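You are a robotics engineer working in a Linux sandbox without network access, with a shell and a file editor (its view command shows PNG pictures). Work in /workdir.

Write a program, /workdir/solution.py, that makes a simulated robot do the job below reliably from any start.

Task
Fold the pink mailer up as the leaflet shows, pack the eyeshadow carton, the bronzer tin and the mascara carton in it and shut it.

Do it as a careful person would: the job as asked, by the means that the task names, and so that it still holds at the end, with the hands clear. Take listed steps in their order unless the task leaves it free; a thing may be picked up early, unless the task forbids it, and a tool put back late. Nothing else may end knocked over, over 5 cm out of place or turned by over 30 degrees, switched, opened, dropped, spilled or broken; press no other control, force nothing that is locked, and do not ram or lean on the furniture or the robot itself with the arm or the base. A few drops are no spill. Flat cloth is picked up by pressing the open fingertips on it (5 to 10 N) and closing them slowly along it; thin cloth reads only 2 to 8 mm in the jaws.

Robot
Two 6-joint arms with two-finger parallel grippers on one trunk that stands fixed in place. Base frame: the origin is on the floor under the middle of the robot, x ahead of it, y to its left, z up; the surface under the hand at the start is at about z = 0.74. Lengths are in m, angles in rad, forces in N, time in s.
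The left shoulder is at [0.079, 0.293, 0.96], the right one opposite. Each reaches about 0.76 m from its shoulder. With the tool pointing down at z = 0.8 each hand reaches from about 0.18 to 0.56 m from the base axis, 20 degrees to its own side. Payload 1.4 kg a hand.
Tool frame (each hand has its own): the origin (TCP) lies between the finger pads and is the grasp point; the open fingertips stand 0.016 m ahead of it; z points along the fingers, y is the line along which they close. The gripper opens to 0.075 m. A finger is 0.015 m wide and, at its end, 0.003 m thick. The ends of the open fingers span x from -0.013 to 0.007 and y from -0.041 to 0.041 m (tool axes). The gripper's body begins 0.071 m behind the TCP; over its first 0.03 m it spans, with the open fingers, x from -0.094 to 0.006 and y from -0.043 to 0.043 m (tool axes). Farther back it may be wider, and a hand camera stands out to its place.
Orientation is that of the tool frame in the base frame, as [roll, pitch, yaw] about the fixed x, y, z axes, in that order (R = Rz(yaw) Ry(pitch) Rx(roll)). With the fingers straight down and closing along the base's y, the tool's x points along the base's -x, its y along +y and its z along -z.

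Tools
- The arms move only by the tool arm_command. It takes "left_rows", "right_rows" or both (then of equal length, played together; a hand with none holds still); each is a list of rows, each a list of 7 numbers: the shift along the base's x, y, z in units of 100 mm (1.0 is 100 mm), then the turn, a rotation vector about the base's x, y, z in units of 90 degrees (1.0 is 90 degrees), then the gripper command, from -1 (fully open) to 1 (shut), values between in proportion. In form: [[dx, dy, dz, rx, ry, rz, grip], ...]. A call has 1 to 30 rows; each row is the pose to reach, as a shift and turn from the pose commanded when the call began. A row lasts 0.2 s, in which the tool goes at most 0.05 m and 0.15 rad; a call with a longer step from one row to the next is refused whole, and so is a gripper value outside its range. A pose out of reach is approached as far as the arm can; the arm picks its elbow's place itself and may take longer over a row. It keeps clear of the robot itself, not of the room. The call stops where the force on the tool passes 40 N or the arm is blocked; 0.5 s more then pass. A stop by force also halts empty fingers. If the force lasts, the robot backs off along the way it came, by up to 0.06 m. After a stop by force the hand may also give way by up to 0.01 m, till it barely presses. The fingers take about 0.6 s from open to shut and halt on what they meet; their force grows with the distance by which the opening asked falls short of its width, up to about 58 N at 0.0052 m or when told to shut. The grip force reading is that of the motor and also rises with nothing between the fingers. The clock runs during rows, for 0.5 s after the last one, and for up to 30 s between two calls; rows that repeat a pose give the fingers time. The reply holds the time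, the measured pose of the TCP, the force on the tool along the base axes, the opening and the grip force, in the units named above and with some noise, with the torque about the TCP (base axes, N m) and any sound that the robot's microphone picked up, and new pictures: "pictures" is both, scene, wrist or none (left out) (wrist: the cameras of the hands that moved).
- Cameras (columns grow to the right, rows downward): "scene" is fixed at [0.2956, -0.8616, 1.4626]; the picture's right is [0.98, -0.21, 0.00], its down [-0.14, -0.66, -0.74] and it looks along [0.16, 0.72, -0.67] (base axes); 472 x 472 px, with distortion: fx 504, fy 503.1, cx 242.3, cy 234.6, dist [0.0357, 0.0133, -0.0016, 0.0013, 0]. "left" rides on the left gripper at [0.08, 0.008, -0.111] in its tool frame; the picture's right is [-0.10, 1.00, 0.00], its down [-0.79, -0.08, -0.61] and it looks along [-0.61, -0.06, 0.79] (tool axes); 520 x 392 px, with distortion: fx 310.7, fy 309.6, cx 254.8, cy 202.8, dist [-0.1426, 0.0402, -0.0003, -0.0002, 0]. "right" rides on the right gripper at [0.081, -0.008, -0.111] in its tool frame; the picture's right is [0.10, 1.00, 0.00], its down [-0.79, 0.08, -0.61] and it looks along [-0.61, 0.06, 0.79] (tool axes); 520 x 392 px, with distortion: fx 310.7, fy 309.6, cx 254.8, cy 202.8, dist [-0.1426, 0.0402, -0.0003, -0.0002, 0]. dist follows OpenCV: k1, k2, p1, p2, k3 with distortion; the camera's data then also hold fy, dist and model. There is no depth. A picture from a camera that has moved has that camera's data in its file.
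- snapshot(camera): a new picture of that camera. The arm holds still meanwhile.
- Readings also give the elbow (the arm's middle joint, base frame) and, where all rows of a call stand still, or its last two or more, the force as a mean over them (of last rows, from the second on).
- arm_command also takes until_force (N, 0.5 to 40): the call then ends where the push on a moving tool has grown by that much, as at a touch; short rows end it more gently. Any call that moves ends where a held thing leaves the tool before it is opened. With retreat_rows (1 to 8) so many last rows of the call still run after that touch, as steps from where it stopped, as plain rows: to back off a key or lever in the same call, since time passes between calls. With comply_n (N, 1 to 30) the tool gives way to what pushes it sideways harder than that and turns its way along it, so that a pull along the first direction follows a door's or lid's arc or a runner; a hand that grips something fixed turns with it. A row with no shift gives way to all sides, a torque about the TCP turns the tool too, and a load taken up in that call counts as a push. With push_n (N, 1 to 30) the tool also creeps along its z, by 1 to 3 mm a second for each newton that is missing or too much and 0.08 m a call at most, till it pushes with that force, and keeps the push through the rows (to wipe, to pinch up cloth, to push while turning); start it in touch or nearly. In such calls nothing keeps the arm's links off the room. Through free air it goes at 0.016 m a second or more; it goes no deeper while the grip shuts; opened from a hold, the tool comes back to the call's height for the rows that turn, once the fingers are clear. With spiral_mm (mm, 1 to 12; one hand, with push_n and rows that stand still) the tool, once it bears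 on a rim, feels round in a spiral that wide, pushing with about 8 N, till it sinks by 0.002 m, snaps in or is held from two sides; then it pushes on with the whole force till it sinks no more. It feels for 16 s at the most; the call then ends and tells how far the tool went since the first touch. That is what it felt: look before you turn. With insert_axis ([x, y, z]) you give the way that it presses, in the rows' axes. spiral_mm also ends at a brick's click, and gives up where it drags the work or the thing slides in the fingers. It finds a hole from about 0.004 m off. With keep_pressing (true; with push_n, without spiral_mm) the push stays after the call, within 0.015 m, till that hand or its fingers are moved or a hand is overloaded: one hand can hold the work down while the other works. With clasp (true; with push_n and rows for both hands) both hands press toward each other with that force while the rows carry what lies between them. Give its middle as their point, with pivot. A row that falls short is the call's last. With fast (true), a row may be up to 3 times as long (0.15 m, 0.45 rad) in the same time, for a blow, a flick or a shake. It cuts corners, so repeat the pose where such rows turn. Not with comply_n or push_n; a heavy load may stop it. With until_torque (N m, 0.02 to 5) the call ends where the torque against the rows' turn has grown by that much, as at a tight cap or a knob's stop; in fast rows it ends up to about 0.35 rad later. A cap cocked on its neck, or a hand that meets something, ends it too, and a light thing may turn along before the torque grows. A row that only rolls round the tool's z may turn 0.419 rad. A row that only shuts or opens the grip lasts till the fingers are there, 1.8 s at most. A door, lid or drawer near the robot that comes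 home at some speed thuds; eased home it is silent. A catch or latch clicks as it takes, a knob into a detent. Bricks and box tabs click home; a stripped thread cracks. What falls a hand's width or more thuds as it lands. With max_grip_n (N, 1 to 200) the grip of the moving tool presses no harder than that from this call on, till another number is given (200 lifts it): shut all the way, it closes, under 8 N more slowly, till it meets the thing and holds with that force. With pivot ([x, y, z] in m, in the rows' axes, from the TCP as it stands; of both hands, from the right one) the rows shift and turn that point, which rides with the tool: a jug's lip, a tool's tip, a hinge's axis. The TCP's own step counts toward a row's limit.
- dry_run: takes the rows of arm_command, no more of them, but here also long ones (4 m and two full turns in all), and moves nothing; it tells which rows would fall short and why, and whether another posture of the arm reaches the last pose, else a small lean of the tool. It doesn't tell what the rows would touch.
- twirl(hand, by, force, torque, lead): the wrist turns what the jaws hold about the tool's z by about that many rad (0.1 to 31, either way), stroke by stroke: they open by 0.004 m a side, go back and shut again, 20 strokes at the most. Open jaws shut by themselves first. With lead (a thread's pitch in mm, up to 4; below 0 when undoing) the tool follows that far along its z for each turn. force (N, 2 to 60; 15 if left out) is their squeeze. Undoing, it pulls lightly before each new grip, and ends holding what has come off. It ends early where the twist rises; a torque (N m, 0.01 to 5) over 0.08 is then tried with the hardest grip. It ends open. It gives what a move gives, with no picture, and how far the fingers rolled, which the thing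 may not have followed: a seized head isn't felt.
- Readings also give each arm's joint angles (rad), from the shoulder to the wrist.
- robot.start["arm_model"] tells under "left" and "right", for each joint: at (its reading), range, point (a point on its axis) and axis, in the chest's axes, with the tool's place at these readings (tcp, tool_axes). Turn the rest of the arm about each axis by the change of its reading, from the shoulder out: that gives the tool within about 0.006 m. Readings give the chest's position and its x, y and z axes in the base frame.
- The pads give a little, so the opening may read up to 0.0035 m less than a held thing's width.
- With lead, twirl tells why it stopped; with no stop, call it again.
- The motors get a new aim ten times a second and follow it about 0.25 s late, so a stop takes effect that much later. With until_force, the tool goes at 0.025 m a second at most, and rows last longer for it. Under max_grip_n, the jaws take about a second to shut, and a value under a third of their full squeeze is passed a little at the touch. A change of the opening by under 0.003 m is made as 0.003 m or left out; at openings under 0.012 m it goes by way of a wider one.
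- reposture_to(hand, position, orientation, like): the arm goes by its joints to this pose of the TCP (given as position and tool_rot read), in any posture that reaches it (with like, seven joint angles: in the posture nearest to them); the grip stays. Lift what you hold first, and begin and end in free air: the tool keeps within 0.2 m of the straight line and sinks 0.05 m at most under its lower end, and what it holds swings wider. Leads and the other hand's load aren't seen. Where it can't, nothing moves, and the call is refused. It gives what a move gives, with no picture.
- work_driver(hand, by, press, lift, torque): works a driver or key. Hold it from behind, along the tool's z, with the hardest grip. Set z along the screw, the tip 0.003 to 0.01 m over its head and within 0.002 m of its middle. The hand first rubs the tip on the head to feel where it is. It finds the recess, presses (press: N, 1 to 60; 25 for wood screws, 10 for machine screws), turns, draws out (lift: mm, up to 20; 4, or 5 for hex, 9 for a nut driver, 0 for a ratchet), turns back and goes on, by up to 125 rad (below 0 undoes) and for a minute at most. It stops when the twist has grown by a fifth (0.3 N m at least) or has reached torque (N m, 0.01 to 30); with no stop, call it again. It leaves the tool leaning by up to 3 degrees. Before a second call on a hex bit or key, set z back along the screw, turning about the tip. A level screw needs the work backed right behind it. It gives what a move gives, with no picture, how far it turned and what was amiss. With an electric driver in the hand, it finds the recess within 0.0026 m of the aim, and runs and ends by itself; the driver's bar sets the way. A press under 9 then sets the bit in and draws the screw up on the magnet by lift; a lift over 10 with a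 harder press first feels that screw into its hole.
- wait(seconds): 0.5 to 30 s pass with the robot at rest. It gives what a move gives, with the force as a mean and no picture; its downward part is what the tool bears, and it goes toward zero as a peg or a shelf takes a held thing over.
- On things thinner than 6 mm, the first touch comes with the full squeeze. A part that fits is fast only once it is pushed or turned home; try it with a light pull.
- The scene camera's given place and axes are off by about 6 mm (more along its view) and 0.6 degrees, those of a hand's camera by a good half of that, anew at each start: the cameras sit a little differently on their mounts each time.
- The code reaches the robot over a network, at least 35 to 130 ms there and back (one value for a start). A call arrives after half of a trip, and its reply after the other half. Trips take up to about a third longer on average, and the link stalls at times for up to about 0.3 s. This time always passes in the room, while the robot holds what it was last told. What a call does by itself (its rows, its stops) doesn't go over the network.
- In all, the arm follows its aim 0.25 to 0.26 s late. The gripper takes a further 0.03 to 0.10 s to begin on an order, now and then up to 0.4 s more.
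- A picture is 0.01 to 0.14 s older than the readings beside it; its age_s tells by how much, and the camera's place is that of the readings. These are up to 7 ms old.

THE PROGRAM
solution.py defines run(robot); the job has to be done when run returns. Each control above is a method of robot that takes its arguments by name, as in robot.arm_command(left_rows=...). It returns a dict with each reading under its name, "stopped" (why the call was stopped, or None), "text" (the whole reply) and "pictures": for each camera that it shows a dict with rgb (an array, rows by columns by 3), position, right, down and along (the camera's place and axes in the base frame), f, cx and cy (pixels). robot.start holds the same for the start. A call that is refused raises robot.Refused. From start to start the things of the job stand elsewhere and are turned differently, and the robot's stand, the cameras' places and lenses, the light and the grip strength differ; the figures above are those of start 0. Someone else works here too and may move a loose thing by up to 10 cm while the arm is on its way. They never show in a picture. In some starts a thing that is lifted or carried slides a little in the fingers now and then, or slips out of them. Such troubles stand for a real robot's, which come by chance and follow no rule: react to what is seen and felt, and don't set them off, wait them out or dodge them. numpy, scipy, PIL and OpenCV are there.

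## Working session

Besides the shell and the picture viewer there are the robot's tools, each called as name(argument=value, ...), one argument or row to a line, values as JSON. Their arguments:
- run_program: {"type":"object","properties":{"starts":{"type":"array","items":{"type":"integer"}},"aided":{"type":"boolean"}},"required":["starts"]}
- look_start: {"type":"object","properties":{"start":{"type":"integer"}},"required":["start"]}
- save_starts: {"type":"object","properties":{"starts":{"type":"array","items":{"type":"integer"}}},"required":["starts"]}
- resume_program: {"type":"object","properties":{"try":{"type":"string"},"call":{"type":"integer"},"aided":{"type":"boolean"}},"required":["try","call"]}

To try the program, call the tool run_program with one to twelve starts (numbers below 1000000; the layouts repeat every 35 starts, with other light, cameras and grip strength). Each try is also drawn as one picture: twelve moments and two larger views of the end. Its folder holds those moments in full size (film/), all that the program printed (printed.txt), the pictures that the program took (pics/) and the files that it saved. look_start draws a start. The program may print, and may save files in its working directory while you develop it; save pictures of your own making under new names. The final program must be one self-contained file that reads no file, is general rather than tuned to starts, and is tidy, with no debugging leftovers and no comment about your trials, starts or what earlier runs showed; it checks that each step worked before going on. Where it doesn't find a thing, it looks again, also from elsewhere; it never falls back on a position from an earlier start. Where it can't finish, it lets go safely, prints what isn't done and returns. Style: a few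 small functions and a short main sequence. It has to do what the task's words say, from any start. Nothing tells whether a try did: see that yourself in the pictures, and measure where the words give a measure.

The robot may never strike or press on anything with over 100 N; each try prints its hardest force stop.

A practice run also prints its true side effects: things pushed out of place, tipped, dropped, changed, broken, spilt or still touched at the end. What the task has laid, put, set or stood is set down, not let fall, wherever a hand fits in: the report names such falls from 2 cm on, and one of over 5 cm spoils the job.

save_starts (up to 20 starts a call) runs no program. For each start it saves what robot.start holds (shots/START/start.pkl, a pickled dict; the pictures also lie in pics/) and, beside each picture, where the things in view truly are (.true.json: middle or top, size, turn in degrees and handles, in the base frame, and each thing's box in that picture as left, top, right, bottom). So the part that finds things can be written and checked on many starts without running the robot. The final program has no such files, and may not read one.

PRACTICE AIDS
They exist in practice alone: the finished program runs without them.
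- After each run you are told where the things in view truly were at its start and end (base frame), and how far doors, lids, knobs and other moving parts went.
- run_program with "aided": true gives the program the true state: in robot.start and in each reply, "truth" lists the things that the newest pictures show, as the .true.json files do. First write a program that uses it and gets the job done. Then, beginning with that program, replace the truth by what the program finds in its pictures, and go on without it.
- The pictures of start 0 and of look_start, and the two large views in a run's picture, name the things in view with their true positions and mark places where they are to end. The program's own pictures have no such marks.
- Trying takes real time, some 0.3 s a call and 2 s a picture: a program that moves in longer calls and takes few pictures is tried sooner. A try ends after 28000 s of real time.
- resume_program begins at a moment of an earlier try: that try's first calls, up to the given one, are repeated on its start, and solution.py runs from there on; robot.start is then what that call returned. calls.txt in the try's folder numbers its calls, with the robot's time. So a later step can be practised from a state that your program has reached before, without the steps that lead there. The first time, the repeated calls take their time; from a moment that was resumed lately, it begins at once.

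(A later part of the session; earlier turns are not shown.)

```bash
cd /workdir; wc -l src/*.py; cat src/70_lid.py; cat exp.py; cat mk.sh
```

```text
  273 src/10_arm.py
  133 src/20_model.py
  195 src/30_vision.py
   76 src/35_travel.py
   91 src/40_calib.py
  158 src/50_fold.py
  148 src/55_sides.py
   68 src/60_items.py
  116 src/70_lid.py
 1258 total


# ------------------------------------------------------------------------------ the lid

def hold_box(rig, arm, mailer):
    """The other hand pinches the front wall and presses the box down by it."""
    holder = rig.other(arm)
    loose = place(mailer, (39 * holder.side, -56.5, 32), leaned(sided(holder, 0, 0, 0), 38), 0.04)
    travel(rig, holder, mailer, raised(loose, 0.07), max_grip_n=30)
    rig.move({holder: [loose]})
    rig.move({holder: [loose._replace(opening=SHUT)]}, rest=5)
    hold = loose._replace(opening=SHUT, push=-12 * UP)
    rig.move({holder: [hold]})
    return hold


def leave_box(rig, holder, hold):
    loose = Goal(hold.p, hold.R, 0.04)
    rig.move({holder: [loose._replace(opening=SHUT), loose]}, rest=2)
    rig.move({holder: [loose._replace(p=loose.p - 0.03 * loose.R[:, 2] + 0.03 * UP)]})


WING_AIMS = ((0, 180, 59, 273), (45, 185, 59, 278), (95, 165, 58, 255), (150, 139, 70, 236))


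def fold_wing(rig, arm, mailer, hold, top):
    name, holder = arm.name + ' wing', rig.other(arm)

    def goal(angle, force=0, gap=0):
        give = {name: angle, 'lid': mailer.fold['lid'] + 2 * force * cos(angle)}
        return behind(mailer, give, name, (131 * arm.side, 174), sided(arm, *between(angle, WING_AIMS)), force, gap)

    first = goal(mailer.fold[name], 0, 16)
    travel(rig, arm, mailer, aside(mailer, first, (45 * arm.side, 0, 20)), max_grip_n=30)
    rig.move({arm: [first]})
    for angles in np.linspace(mailer.fold[name], top, 9).reshape(3, 3):
        path = [goal(angle, 2.4) for angle in angles]
        rig.move({arm: path, holder: bracing(hold, path)}, pictures='wrist')
        tr(rig, name + f' {angles[-1]:.0f} ' + where(arm, mailer))
    rig.take(rig.robot.wait(seconds=8))
    path = [goal(angle) for angle in (125, 105, 85, 70)]
    rig.move({arm: path + [aside(mailer, path[-1], (60 * arm.side, 0, 20))], holder: bracing(hold, path)})
    mailer.fold[name] = 0.595 * top


def crease_flap(rig, arm, mailer, hold, top):
    """Takes the tuck flap by its corner and bends it forward, while the lid leans back a little."""
    def goal(lid, flap, opening=SHUT, back=0):
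        R, t = (each[NAMES.index('flap')] for each in mailer.folded({'lid': lid, 'flap': flap}).frames())
        axes = facing(R @ (-arm.side * sin(48), -cos(48), 0), R @ (arm.side * cos(48), -sin(48), 0))
        return Goal(t + R @ (25 * arm.side, 273, 0) / 1000 - back * axes[:, 2], axes, opening)

    lid, flap = mailer.fold['lid'], mailer.fold['flap']
    travel(rig, arm, mailer, goal(lid, flap, 0.05, 0.07), max_grip_n=25)
    rig.move({arm: [goal(lid, flap, 0.05)]})
    rig.move({arm: [goal(lid, flap)]}, rest=5, pictures='wrist')
    tr(rig, f'flap pinched {arm.width * 1000:.1f} ' + where(arm, mailer))
    rig.move({arm: [goal(min(78 - angle, -angle / 8), angle) for angle in np.linspace(flap, top, 5)[1:]]}, pictures='both')
    tr(rig, f'flap bent {arm.width * 1000:.1f} ' + where(arm, mailer))
    rig.take(rig.robot.wait(seconds=8))
    rest = 0.58 * top
    rig.move({arm: [goal(-12, 80), goal(-4, rest)]})
    rig.move({arm: [goal(-4, rest, 0.03)]}, rest=2)
    rig.move({arm: [goal(-4, rest, 0.03, 0.06)]})
    mailer.fold.update(lid=-4, flap=rest)


# as the lid comes down: its angle, the flap's, and how far from the flap and how far off the lid the rear fingertip is
TUCK = ((0, 56, 2, 16), (8, 80, 12, 8), (16, 102, 24, 3), (27, 116, 32, 0), (40, 120, 34, 0), (52, 120, 34, 0), (65, 118, 34, 0))


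def over_corner(arm, mailer, lid, flap, along, gap):
    """The goal of two fingertips that straddle the corner between lid and flap."""
    bent = mailer.folded({'lid': lid, 'flap': flap})
    front, rear = bent.on('flap', (-35 * arm.side, 277, -2)), bent.on('lid', (-35 * arm.side, 237 - along, -2 - gap))
    out = arm.side * mailer.R[:, 0]
    axes = leaned(facing(np.cross(rear - front, mailer.R[:, 0]), out), 25)
    return Goal((front + rear) / 2, axes, np.linalg.norm(rear - front))


def tuck_flap(rig, arm, mailer):
    """Pinches the flap in and brings the lid down with it, while the other hand backs the box."""
    other = rig.other(arm)
    stop = place(mailer, (62 * other.side, 62, 22), sided(other, 199, 59, 288))
    away = [aside(mailer, stop, (0, 9, 0)), aside(mailer, stop, (45 * other.side, 22, 12))]
    travel(rig, other, mailer, away[1])
    rig.move({other: [away[0], stop]})
    path = [over_corner(arm, mailer, *knot) for knot in TUCK]
    travel(rig, arm, mailer, raised(path[0], 0.025), max_grip_n=30)
    rig.move({arm: path[:1]})
    for goal, knot in zip(path[1:], TUCK[1:]):
        rig.move({arm: [goal._replace(push=-3 * UP)]}, step=0.008, pictures='scene')
        tr(rig, f'tuck {knot[:2]} w{arm.width * 1000:.0f} ' + where(arm, mailer))
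    for lid, opening, force in ((68, 0.06, 4), (76, OPEN, 7), (90, OPEN, 12)):
        rear = mailer.folded({'lid': lid}).on('lid', (-35 * arm.side, 203, -2))
        axes = path[-1].R
        rig.move({arm: [Goal(rear - axes[:, 1] * np.sign(axes[:, 1] @ mailer.R[:, 1]) * opening / 2, axes, opening, -force * UP)]}, step=0.008, pictures='scene')
        tr(rig, f'down {lid} c{rig.clicks} ' + where(arm, mailer))
    rig.take(rig.robot.wait(seconds=10))
    rig.move({arm: [Goal(arm.pose()[0] + 0.07 * UP, axes, OPEN)]})
    rig.move({other: away})
    mailer.fold.update(lid=85, flap=92)


def press_lid(rig, arm, mailer):
    """Presses the lid down from above."""
    def goal(lid, force=0, gap=0):
        return behind(mailer, {'lid': lid}, 'lid', (0, 215), sided(arm, 150, 20, 255), force, gap)

    travel(rig, arm, mailer, goal(mailer.fold['lid'], 0, 30), max_grip_n=30)
    for g in (goal(mailer.fold['lid'], 2), goal(80, 6), goal(90, 10), goal(90, 20)):
        rig.move({arm: [g]}, step=0.008, pictures='scene')
        tr(rig, f'press c{rig.clicks} ' + where(arm, mailer))
    rig.take(rig.robot.wait(seconds=15))
    rig.move({arm: [goal(90), goal(90, 0, 60)]})
    mailer.fold.update(lid=90, flap=90)
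def run(robot):
    rig, m = load(robot, '059_start19/flap')
    L, R = rig.arms
    tuck_flap(rig,R,m); park(rig,m); cheat(rig,m,'tucked')
    save(rig,m,'tucked')
    if m.fold['lid']<60: return
    press_lid(rig,R,m); park(rig,m); cheat(rig,m,'shut')
    rig.take(rig.robot.wait(seconds=20)); cheat(rig,m,'later')
#!/bin/bash
# builds an experiment: sources + harness + exp.py
cd /workdir; cat src/[1-8]*.py dev.py ${1:-exp.py} > solution.py; python3 -c "import solution"
```

```bash
cd /workdir; cat src/10_arm.py src/20_model.py
```

```text
"""Folds the pink mailer, packs the three cosmetics in it and shuts it."""
import contextlib
import copy
import re
from collections import namedtuple

import cv2
import numpy as np
from scipy.optimize import least_squares
from scipy.spatial import cKDTree
from scipy.spatial.transform import Rotation

TABLE = 0.74
UP = np.array([0.0, 0.0, 1.0])
OPEN, SHUT = 0.075, 0.0
TIP = np.array([0.001, 0.0, 0.016])  # the middle of the fingers' ends, in the tool frame


class Trouble(Exception):
    """A step has not worked."""


class Stopped(Trouble):
    """A move has ended before its goal."""


def turn(vector):
    return cv2.Rodrigues(np.asarray(vector, float))[0]


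def turn_of(R):
    return Rotation.from_matrix(R).as_rotvec()


def yawed(degrees):
    return turn(UP * np.radians(degrees))


def unit(vector):
    return np.asarray(vector, float) / np.linalg.norm(vector)


def sin(degrees):
    return np.sin(np.radians(degrees))


def cos(degrees):
    return np.cos(np.radians(degrees))


def facing(fingers, camera):
    """The tool's axes, from where its fingers point and to which side its camera stands."""
    z = unit(fingers)
    y = unit(np.cross(z, camera))
    return np.array([np.cross(y, z), y, z]).T


# ------------------------------------------------------------------------------ the arms

class Arm:
    """One arm. Its poses are the true ones of the fingertips; `error` tells how the readings differ from them."""

    FRICTION = np.array([0.0045, 0.013, 0.009, 0.0065, 0.0075, 0.0055])  # how far each joint trails its aim
    STIFFNESS = np.array([80, 80, 80, 10, 10, 10])  # N m for each rad
    BACKLASH = np.radians([0.18, 0.05, 0, 0, 0.05, 0])
    DROOP = np.radians([0, 0.05, 0.05, 0.5, 0.6, 0])  # for each N m
    PLAY = np.radians([0, 0, 0, 0.14, 0.1, 0])
    # joint offsets, shift and turn of the shoulder, shift and turn of the camera on its mount
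    ERROR_SIZE = np.repeat([0.02, 0.05, 0.008, 0.012, 0.004, 0.008], 3)

    def __init__(self, name, start):
        model, joints = start['arm_model'][name], [0, 1, 3, 4, 5, 6]
        chest = np.array(start['chest position'])
        self.name, self.side = name, 1 if name == 'right' else -1
        self.zero, self.range = np.array(model['at'])[joints], np.array(model['range'])[joints]
        self.points = np.array(model['point'])[joints] + chest
        self.axes = np.array([unit(model['axis'][k]) for k in joints])
        self.tcp = np.array(model['tcp']) + chest
        self.tool = turn(turn_of(np.array(model['tool_axes']).T))
        self.error = np.zeros(18)
        self.q = self.zero
        self.opening, self.load = start[name + '_width'], 0  # load: how far what it holds stands out
        self.read(start)
        self.forget_aim()
        view = View(start['pictures'][name])
        p, R = self.chain(self.q)[:2]
        self.mount = (R.T @ (view.C - p), R.T @ view.R)

    def read(self, reply):
        self.reading = (np.array(reply[self.name + '_position']),
                        Rotation.from_euler('xyz', reply[self.name + '_tool_rot']).as_matrix())
        seed = np.delete(reply[self.name + '_joint angles'], 2)
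        self.q = self.solve(*self.reading, seed, exact=True)[0]
        self.width = reply[self.name + '_width']

    def forget_aim(self):
        self.aim = self.sent = self.q
        self.lead, self.push, self.commanded = np.zeros(6), np.zeros(3), self.reading

    def chain(self, q):
        """The TCP's pose as the robot reckons it, with a point on each joint's axis, and the axes."""
        R, t, points, axes = np.eye(3), np.zeros(3), [], []
        for point, axis, angle in zip(self.points, self.axes, q - self.zero):
            points.append(R @ point + t)
            axes.append(R @ axis)
            joint = turn(axis * angle)
            t, R = t + R @ (point - joint @ point), R @ joint
        return R @ self.tcp + t, R @ self.tool, np.array(points), np.array(axes)

    def sag(self, q, load=0):
        """What the joints turn, unread, under the arm's weight and its load and in their backlash."""
        p, R, P, axes = self.chain(q)
        centres = np.array([(P[1] + P[2]) / 2, (P[2] + P[3]) / 2, P[3], P[4], p + R @ [-0.04, 0, -0.11]])
        borne = (np.arange(6)[:, None] <= [1, 2, 2, 3, 5]) * np.array([1.2, 0.9, 0.4, 0.4, 0.8])
        lever = borne @ centres - borne.sum(1)[:, None] * P
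        torque = 9.81 * (axes[:, 1] * lever[:, 0] - axes[:, 0] * lever[:, 1]) - load
        return self.DROOP * torque + self.PLAY * np.tanh(20 * torque) - self.BACKLASH * self.lead / self.FRICTION

    def true_chain(self, q, error):
        p, R, points, axes = self.chain(q + error[:6])
        tilt, shoulder = turn(error[9:12]), self.points[0]
        return shoulder + tilt @ (p + R @ TIP - shoulder) + error[6:9], tilt @ R, points, axes

    def pose(self, q=None):
        """The fingertips' pose now, or at these joint angles."""
        return self.true_chain(self.joints() if q is None else q + self.sag(q), self.error)[:2]

    def joints(self):
        """The joints' angles now, with what they give way unread."""
        behind = self.sent - self.q
        return self.q + self.sag(self.q, self.STIFFNESS * (behind - np.clip(behind, -self.FRICTION, self.FRICTION)))

    def lens(self, error):
        """The camera's place and axes, from the fingertips."""
        return self.mount[0] - TIP + error[12:15], turn(error[15:18]) @ self.mount[1]

    def camera(self, q, error):
        p, R = self.true_chain(q, error)[:2]
        place, axes = self.lens(error)
        return p + R @ place, R @ axes

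    def solve(self, p, R, q, exact=False):
        """Joint angles near q for a pose of the fingertips (exact: for a reading of the TCP), and the miss."""
        for _ in range(40):
            at, now, points, axes = self.chain(q) if exact else self.true_chain(q + self.sag(q), self.error)
            miss = np.r_[p - at, 0.2 * turn_of(R @ now.T)]
            if np.abs(miss).max() < 5e-5:
                break
            J = np.vstack([np.cross(axes, at - points).T, 0.2 * axes.T])
            step = J.T @ np.linalg.solve(J @ J.T + 1e-5 * np.eye(6), miss)
            margin = -0.1 if exact else 0.03
            q = np.clip(q + step * min(1, 0.4 / np.abs(step).max()), self.range[:, 0] + margin, self.range[:, 1] - margin)
        return q, np.linalg.norm(miss)

    def aim_at(self, q, push, behind=0):
        """The joint angles to send so that the soft joints, for all their friction, come to q and push so hard."""
        p, R, points, axes = self.chain(q)
        load = np.cross(axes, p + R @ TIP - behind * R[:, 2] - points) @ push
        self.lead = np.clip(self.lead + 8 * (q - self.aim), -self.FRICTION, self.FRICTION)
        self.aim, self.push = q, push
        return np.clip(q + self.lead + load * (1 / self.STIFFNESS + self.DROOP), *(self.range + (0.005, -0.005)).T)

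    def way_to(self, goal, count):
        """So many sets of joint angles to send for a straight way to the goal."""
        (p, R), push = self.pose(self.aim), self.push
        twist, way = turn_of(goal.R @ R.T), []
        for f in np.arange(1, count + 1) / count:
            target = p + f * (goal.p - p), turn(f * twist) @ R
            q, miss = self.solve(*target, self.aim)
            if miss > 0.012:
                raise Trouble(f"a pose is out of the {self.name} arm's reach")
            way.append(self.aim_at(q, push + f * (goal.push - push), goal.behind))
        return way

    def rows_for(self, goal, step):
        p, R = self.pose(self.aim)
        far = max(np.linalg.norm(goal.p - p) / step, np.linalg.norm(turn_of(goal.R @ R.T)) / (5 * step))
        return int(far + np.linalg.norm(goal.push - self.push) / 3) + 1

    def splits_for(self, q):
        """Into how many rows the way from what was last sent to q has to be cut."""
        poses = [self.chain(each)[:2] for each in np.linspace(self.sent, q, 4)]
        return int(3 * max(max(np.linalg.norm(b[0] - a[0]) / 0.04, np.linalg.norm(turn_of(b[1] @ a[1].T)) / 0.13)
                           for a, b in zip(poses, poses[1:]))) + 1


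# the fingertips' place and axes, the opening, the force with which the hand is to push, and how far behind the tips
Goal = namedtuple('Goal', 'p R opening push behind', defaults=(SHUT, np.zeros(3), 0))


class Rig:
    """Both arms, moved along lists of goals."""

    def __init__(self, robot):
        self.robot = robot
        self.left, self.right = Arm('left', robot.start), Arm('right', robot.start)
        self.arms = (self.left, self.right)
        self.reply, self.clicks = robot.start, 0

    def other(self, arm):
        return self.left if arm is self.right else self.right

    def move(self, paths, step=0.02, **options):
        """Plays the arms' paths together, straight from goal to goal."""
        knots, heading = [], []
        for k in range(max(map(len, paths.values()))):
            goals = {arm: Goal(*path[min(k, len(path) - 1)]) for arm, path in paths.items()}
            count = max(arm.rows_for(goal, step) for arm, goal in goals.items())
            for each in zip(*(arm.way_to(goal, count) for arm, goal in goals.items())):
                knots.append({arm: (q, goal.opening) for (arm, goal), q in zip(goals.items(), each)})
                heading.append(k)
        got_to = self.follow(knots, **options)
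        if got_to is not None:
            self.move({arm: path[min(heading[got_to], len(path) - 1):] for arm, path in paths.items()}, step, **options)

    def follow(self, knots, rest=0, pictures='none', **options):
        """Sends the arms through these joint angles and openings. Returns the knot at which card slid out of the fingers."""
        rows, heading = {arm: [] for arm in knots[0]}, []
        for k, knot in enumerate(knots):
            splits = max(arm.splits_for(q) for arm, (q, _) in knot.items())
            heading += [k] * splits
            for arm, (q, opening) in knot.items():
                rows[arm] += [(*arm.chain(each)[:2], opening) for each in np.linspace(arm.sent, q, splits + 1)[1:]]
                arm.sent, arm.opening = q, opening
        heading += heading[-1:] * rest
        for first in range(0, len(heading), 30):
            fault = self.play({arm: (each + each[-1:] * rest)[first:first + 30] for arm, each in rows.items()},
                              pictures=pictures if first + 30 >= len(heading) else 'none', **options)
            if fault and 'left the tool' in fault:
                return heading[min(first + int(re.search(r'row (\d+)', fault)[1]), len(heading)) - 1]
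            if fault:
                raise Stopped(fault)

    def play(self, rows, **options):
        """One call. Returns why it was stopped or refused, if it was."""
        for arm, each in rows.items():
            p0, R0 = arm.commanded
            options[arm.name + '_rows'] = [np.r_[(p - p0) * 10, turn_of(R @ R0.T) * 2 / np.pi, 1 - 2 * w / OPEN].tolist()
                                           for p, R, w in each]
            arm.commanded = each[-1][:2]
        try:
            self.take(self.robot.arm_command(**options))
            fault = self.reply['stopped'] or next((s for s in self.reply['text'].split('\n') if 'reach' in s), None)
        except self.robot.Refused as refusal:
            fault = str(refusal)
        for arm in self.arms if fault else ():
            pressing = np.linalg.norm(arm.push) > 5
            if arm in rows or not pressing or 'passed its limit' in fault:
                if 'now the measured one' not in fault or not (arm in rows or pressing):
                    self.stand(arm)
                arm.forget_aim()
        return fault

    def stand(self, arm):
        """Makes the pose that the arm has its commanded one."""
        with contextlib.suppress(self.robot.Refused):
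            self.take(self.robot.reposture_to(hand=arm.name, position=self.reply[arm.name + '_position'],
                                              orientation=self.reply[arm.name + '_tool_rot'], like=self.reply[arm.name + '_joint angles']))

    def take(self, reply):
        self.reply = reply
        self.clicks += str(reply.get('heard')).count('click')
        for arm in self.arms:
            arm.read(reply)

    def view(self, arm):
        """What the arm's camera sees, from where it truly is."""
        picture = self.reply.get('pictures', {}).get(arm.name) or self.robot.snapshot(camera=arm.name)['pictures'][arm.name]
        view = View(picture)
        view.joints = arm.joints()
        view.C, view.R = arm.camera(view.joints, arm.error)
        view.pivot = view.C - 0.08 * view.R[:, 2]
        return view


# ------------------------------------------------------------------------------ the mailer's shape

CARD = 3.0  # The mailer's own measures are in mm: u to its right, v toward its lid, z up from the table.


class Panel:
    """A flat piece of the blank: its outline, which sides of that are cut edges, and its crease."""

    def __init__(self, parent, hinge, out, outline, cuts):
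        self.parent, self.cuts = parent, cuts
        self.hinge, self.out = np.r_[hinge, 0.0], np.r_[out, 0.0]
        self.axis = np.cross(self.out, UP)
        self.outline = np.array(outline, float)
        self.mask = np.zeros((460, 520), np.uint8)
        cv2.fillPoly(self.mask, [np.round((self.outline + (260, 140)) * 16).astype(np.int32)], 1, shift=4)


def die_cut():
    def both(half):
        return half + [(-u, v) for u, v in half[::-1] if u]

    notch = [(11, -127.2), (9.5, -121.7), (5.5, -117.7), (0, -116.2)]
    tuck = [(82.7, 237), (82.7, 282), (79.3, 292), (72, 299.6), (63, 302.3)]
    ear = [(95, 59), (142, 59), (146.2, 63), (146.2, 108.2), (123, 123), (95, 125.5)]
    wing = [(86.8, 129.3), (100, 131.2), (115, 138.8), (130, 152), (141.3, 165.8), (148.3, 177.5), (148.3, 209.5), (86.8, 231)]
    inner = [(176.1, -53), (244, -50.5), (244, -39), (244, -19), (244, 19), (244, 39), (244, 50.5), (176.1, 53)]
    panels = {
        'floor': Panel(None, (0, 0), (0, 0), both([(98.3, -56.5), (98.3, 56.5)]), []),
        'front': Panel('floor', (0, -56.5), (0, -1), both([(95, -56.5), (95, -127.2)] + notch), range(1, 9)),
        'back': Panel('floor', (0, 56.5), (0, 1), both([(95, 56.5), (95, 127.4)]), []),
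        'lid': Panel('back', (0, 127.4), (0, 1), both([(86.8, 127.4), (86.8, 237)]), []),
        'flap': Panel('lid', (0, 237), (0, 1), both(tuck), range(9))}
    for side, s in (('right', 1), ('left', -1)):
        for name, parent, outline, cuts in (
                ('outer wall', 'floor', [(98.3, -57.6), (169.4, -57.6), (169.4, 57.6), (98.3, 57.6)], [0, 2]),
                ('wall top', side + ' outer wall', [(169.4, -53), (176.1, -53), (176.1, 53), (169.4, 53)], [0, 2]),
                ('inner wall', side + ' wall top', inner, [0, 1, 3, 5, 6]),
                ('front ear', 'front', [(u, -v) for u, v in ear], [0, 2, 3, 4]),
                ('back ear', 'back', ear, [0, 2, 3, 4]),
                ('wing', 'lid', wing, range(7))):
            panels[side + ' ' + name] = Panel(parent, (s * outline[0][0], 0), (s, 0), np.multiply(outline, (s, 1)), cuts)
    return panels


PANELS = die_cut()
NAMES = list(PANELS)


def carriers(name):
    """The creases that move this panel."""
    return [] if name == 'floor' else [name] + carriers(PANELS[name].parent)


CUT, CREASE, SLOT = range(3)


def edge_points():
    """Points along all edges: panel, u, v, the way out of the card (two numbers) and the kind of edge."""
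    points = []

    def line(k, a, b, out, kind):
        n = max(1, round(np.linalg.norm(b - a) / 4))
        points.extend([k, *(a + (i + 0.5) / n * (b - a)), *out, kind] for i in range(n))

    for k, panel in enumerate(PANELS.values()):
        outline = panel.outline
        sense = np.sign(cv2.contourArea(outline.astype(np.float32), True))
        for i in panel.cuts:
            a, b = outline[i], outline[(i + 1) % len(outline)]
            line(k, a, b, sense * unit([b[1] - a[1], a[0] - b[0]]), CUT)
        if panel.parent:
            line(k, *outline[np.abs((outline - panel.hinge[:2]) @ panel.out[:2]) < 0.1], -panel.out[:2], CREASE)
    for s, t in ((1, 1), (1, -1), (-1, 1), (-1, -1)):
        slot = np.array([(89.3, 18.3), (92.7, 18.3), (92.7, 39.7), (89.3, 39.7)]) * (s, t)
        for a, b, out in ((0, 3, (s, 0)), (1, 2, (-s, 0)), (0, 1, (0, t)), (3, 2, (0, -t))):
            line(0, slot[a], slot[b], out, SLOT)
    return np.array(points)


EDGES = edge_points()
MOVED_BY = np.array([[crease in carriers(name) for crease in NAMES] for name in NAMES])
SURFACE = np.array([(k, 4 * u - 260, 4 * v - 140, 0) for k, panel in enumerate(PANELS.values())
                    for v, u in np.argwhere(panel.mask[::4, ::4])])
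MASKS = np.array([panel.mask for panel in PANELS.values()], bool)


class Mailer:
    """Where the mailer lies, and how far each of its creases is folded (degrees)."""

    def __init__(self, x, y, yaw):
        self.centre, self.R = np.array([x, y, TABLE]), yawed(yaw)
        self.fold = dict.fromkeys(NAMES, 0.0)

    @property
    def yaw(self):
        return np.degrees(np.arctan2(self.R[1, 0], self.R[0, 0]))

    def folded(self, angles):
        other = copy.deepcopy(self)
        other.fold.update(angles)
        return other

    def shifted(self, uvz):
        other = copy.deepcopy(self)
        other.centre = self.world(uvz)
        return other

    def world(self, uvz):
        return self.centre + np.asarray(uvz) @ self.R.T / 1000

    def local(self, point):
        return (point - self.centre) @ self.R * 1000

    def frames(self):
        """Each panel's turn and shift: from a point of the flat blank's middle plane (m) to the room."""
        frames = {'floor': (self.R, self.world([0, 0, CARD / 2]))}
        for name, panel in list(PANELS.items())[1:]:
            R, t = frames[panel.parent]
            bend, hinge = turn(panel.axis * np.radians(self.fold[name])), panel.hinge / 1000
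            frames[name] = (R @ bend, t + R @ (hinge - bend @ hinge))
        return tuple(np.array(each) for each in zip(*frames.values()))

    def on(self, name, uvz):
        """Where a point of the flat blank has got to with its panel."""
        R, t = (each[NAMES.index(name)] for each in self.frames())
        return t + np.asarray(uvz) @ R.T / 1000

    def surface(self):
        """Points all over the card."""
        R, t = (each[SURFACE[:, 0]] for each in self.frames())
        return t + np.einsum('nij,nj->ni', R, SURFACE[:, 1:]) / 1000
```

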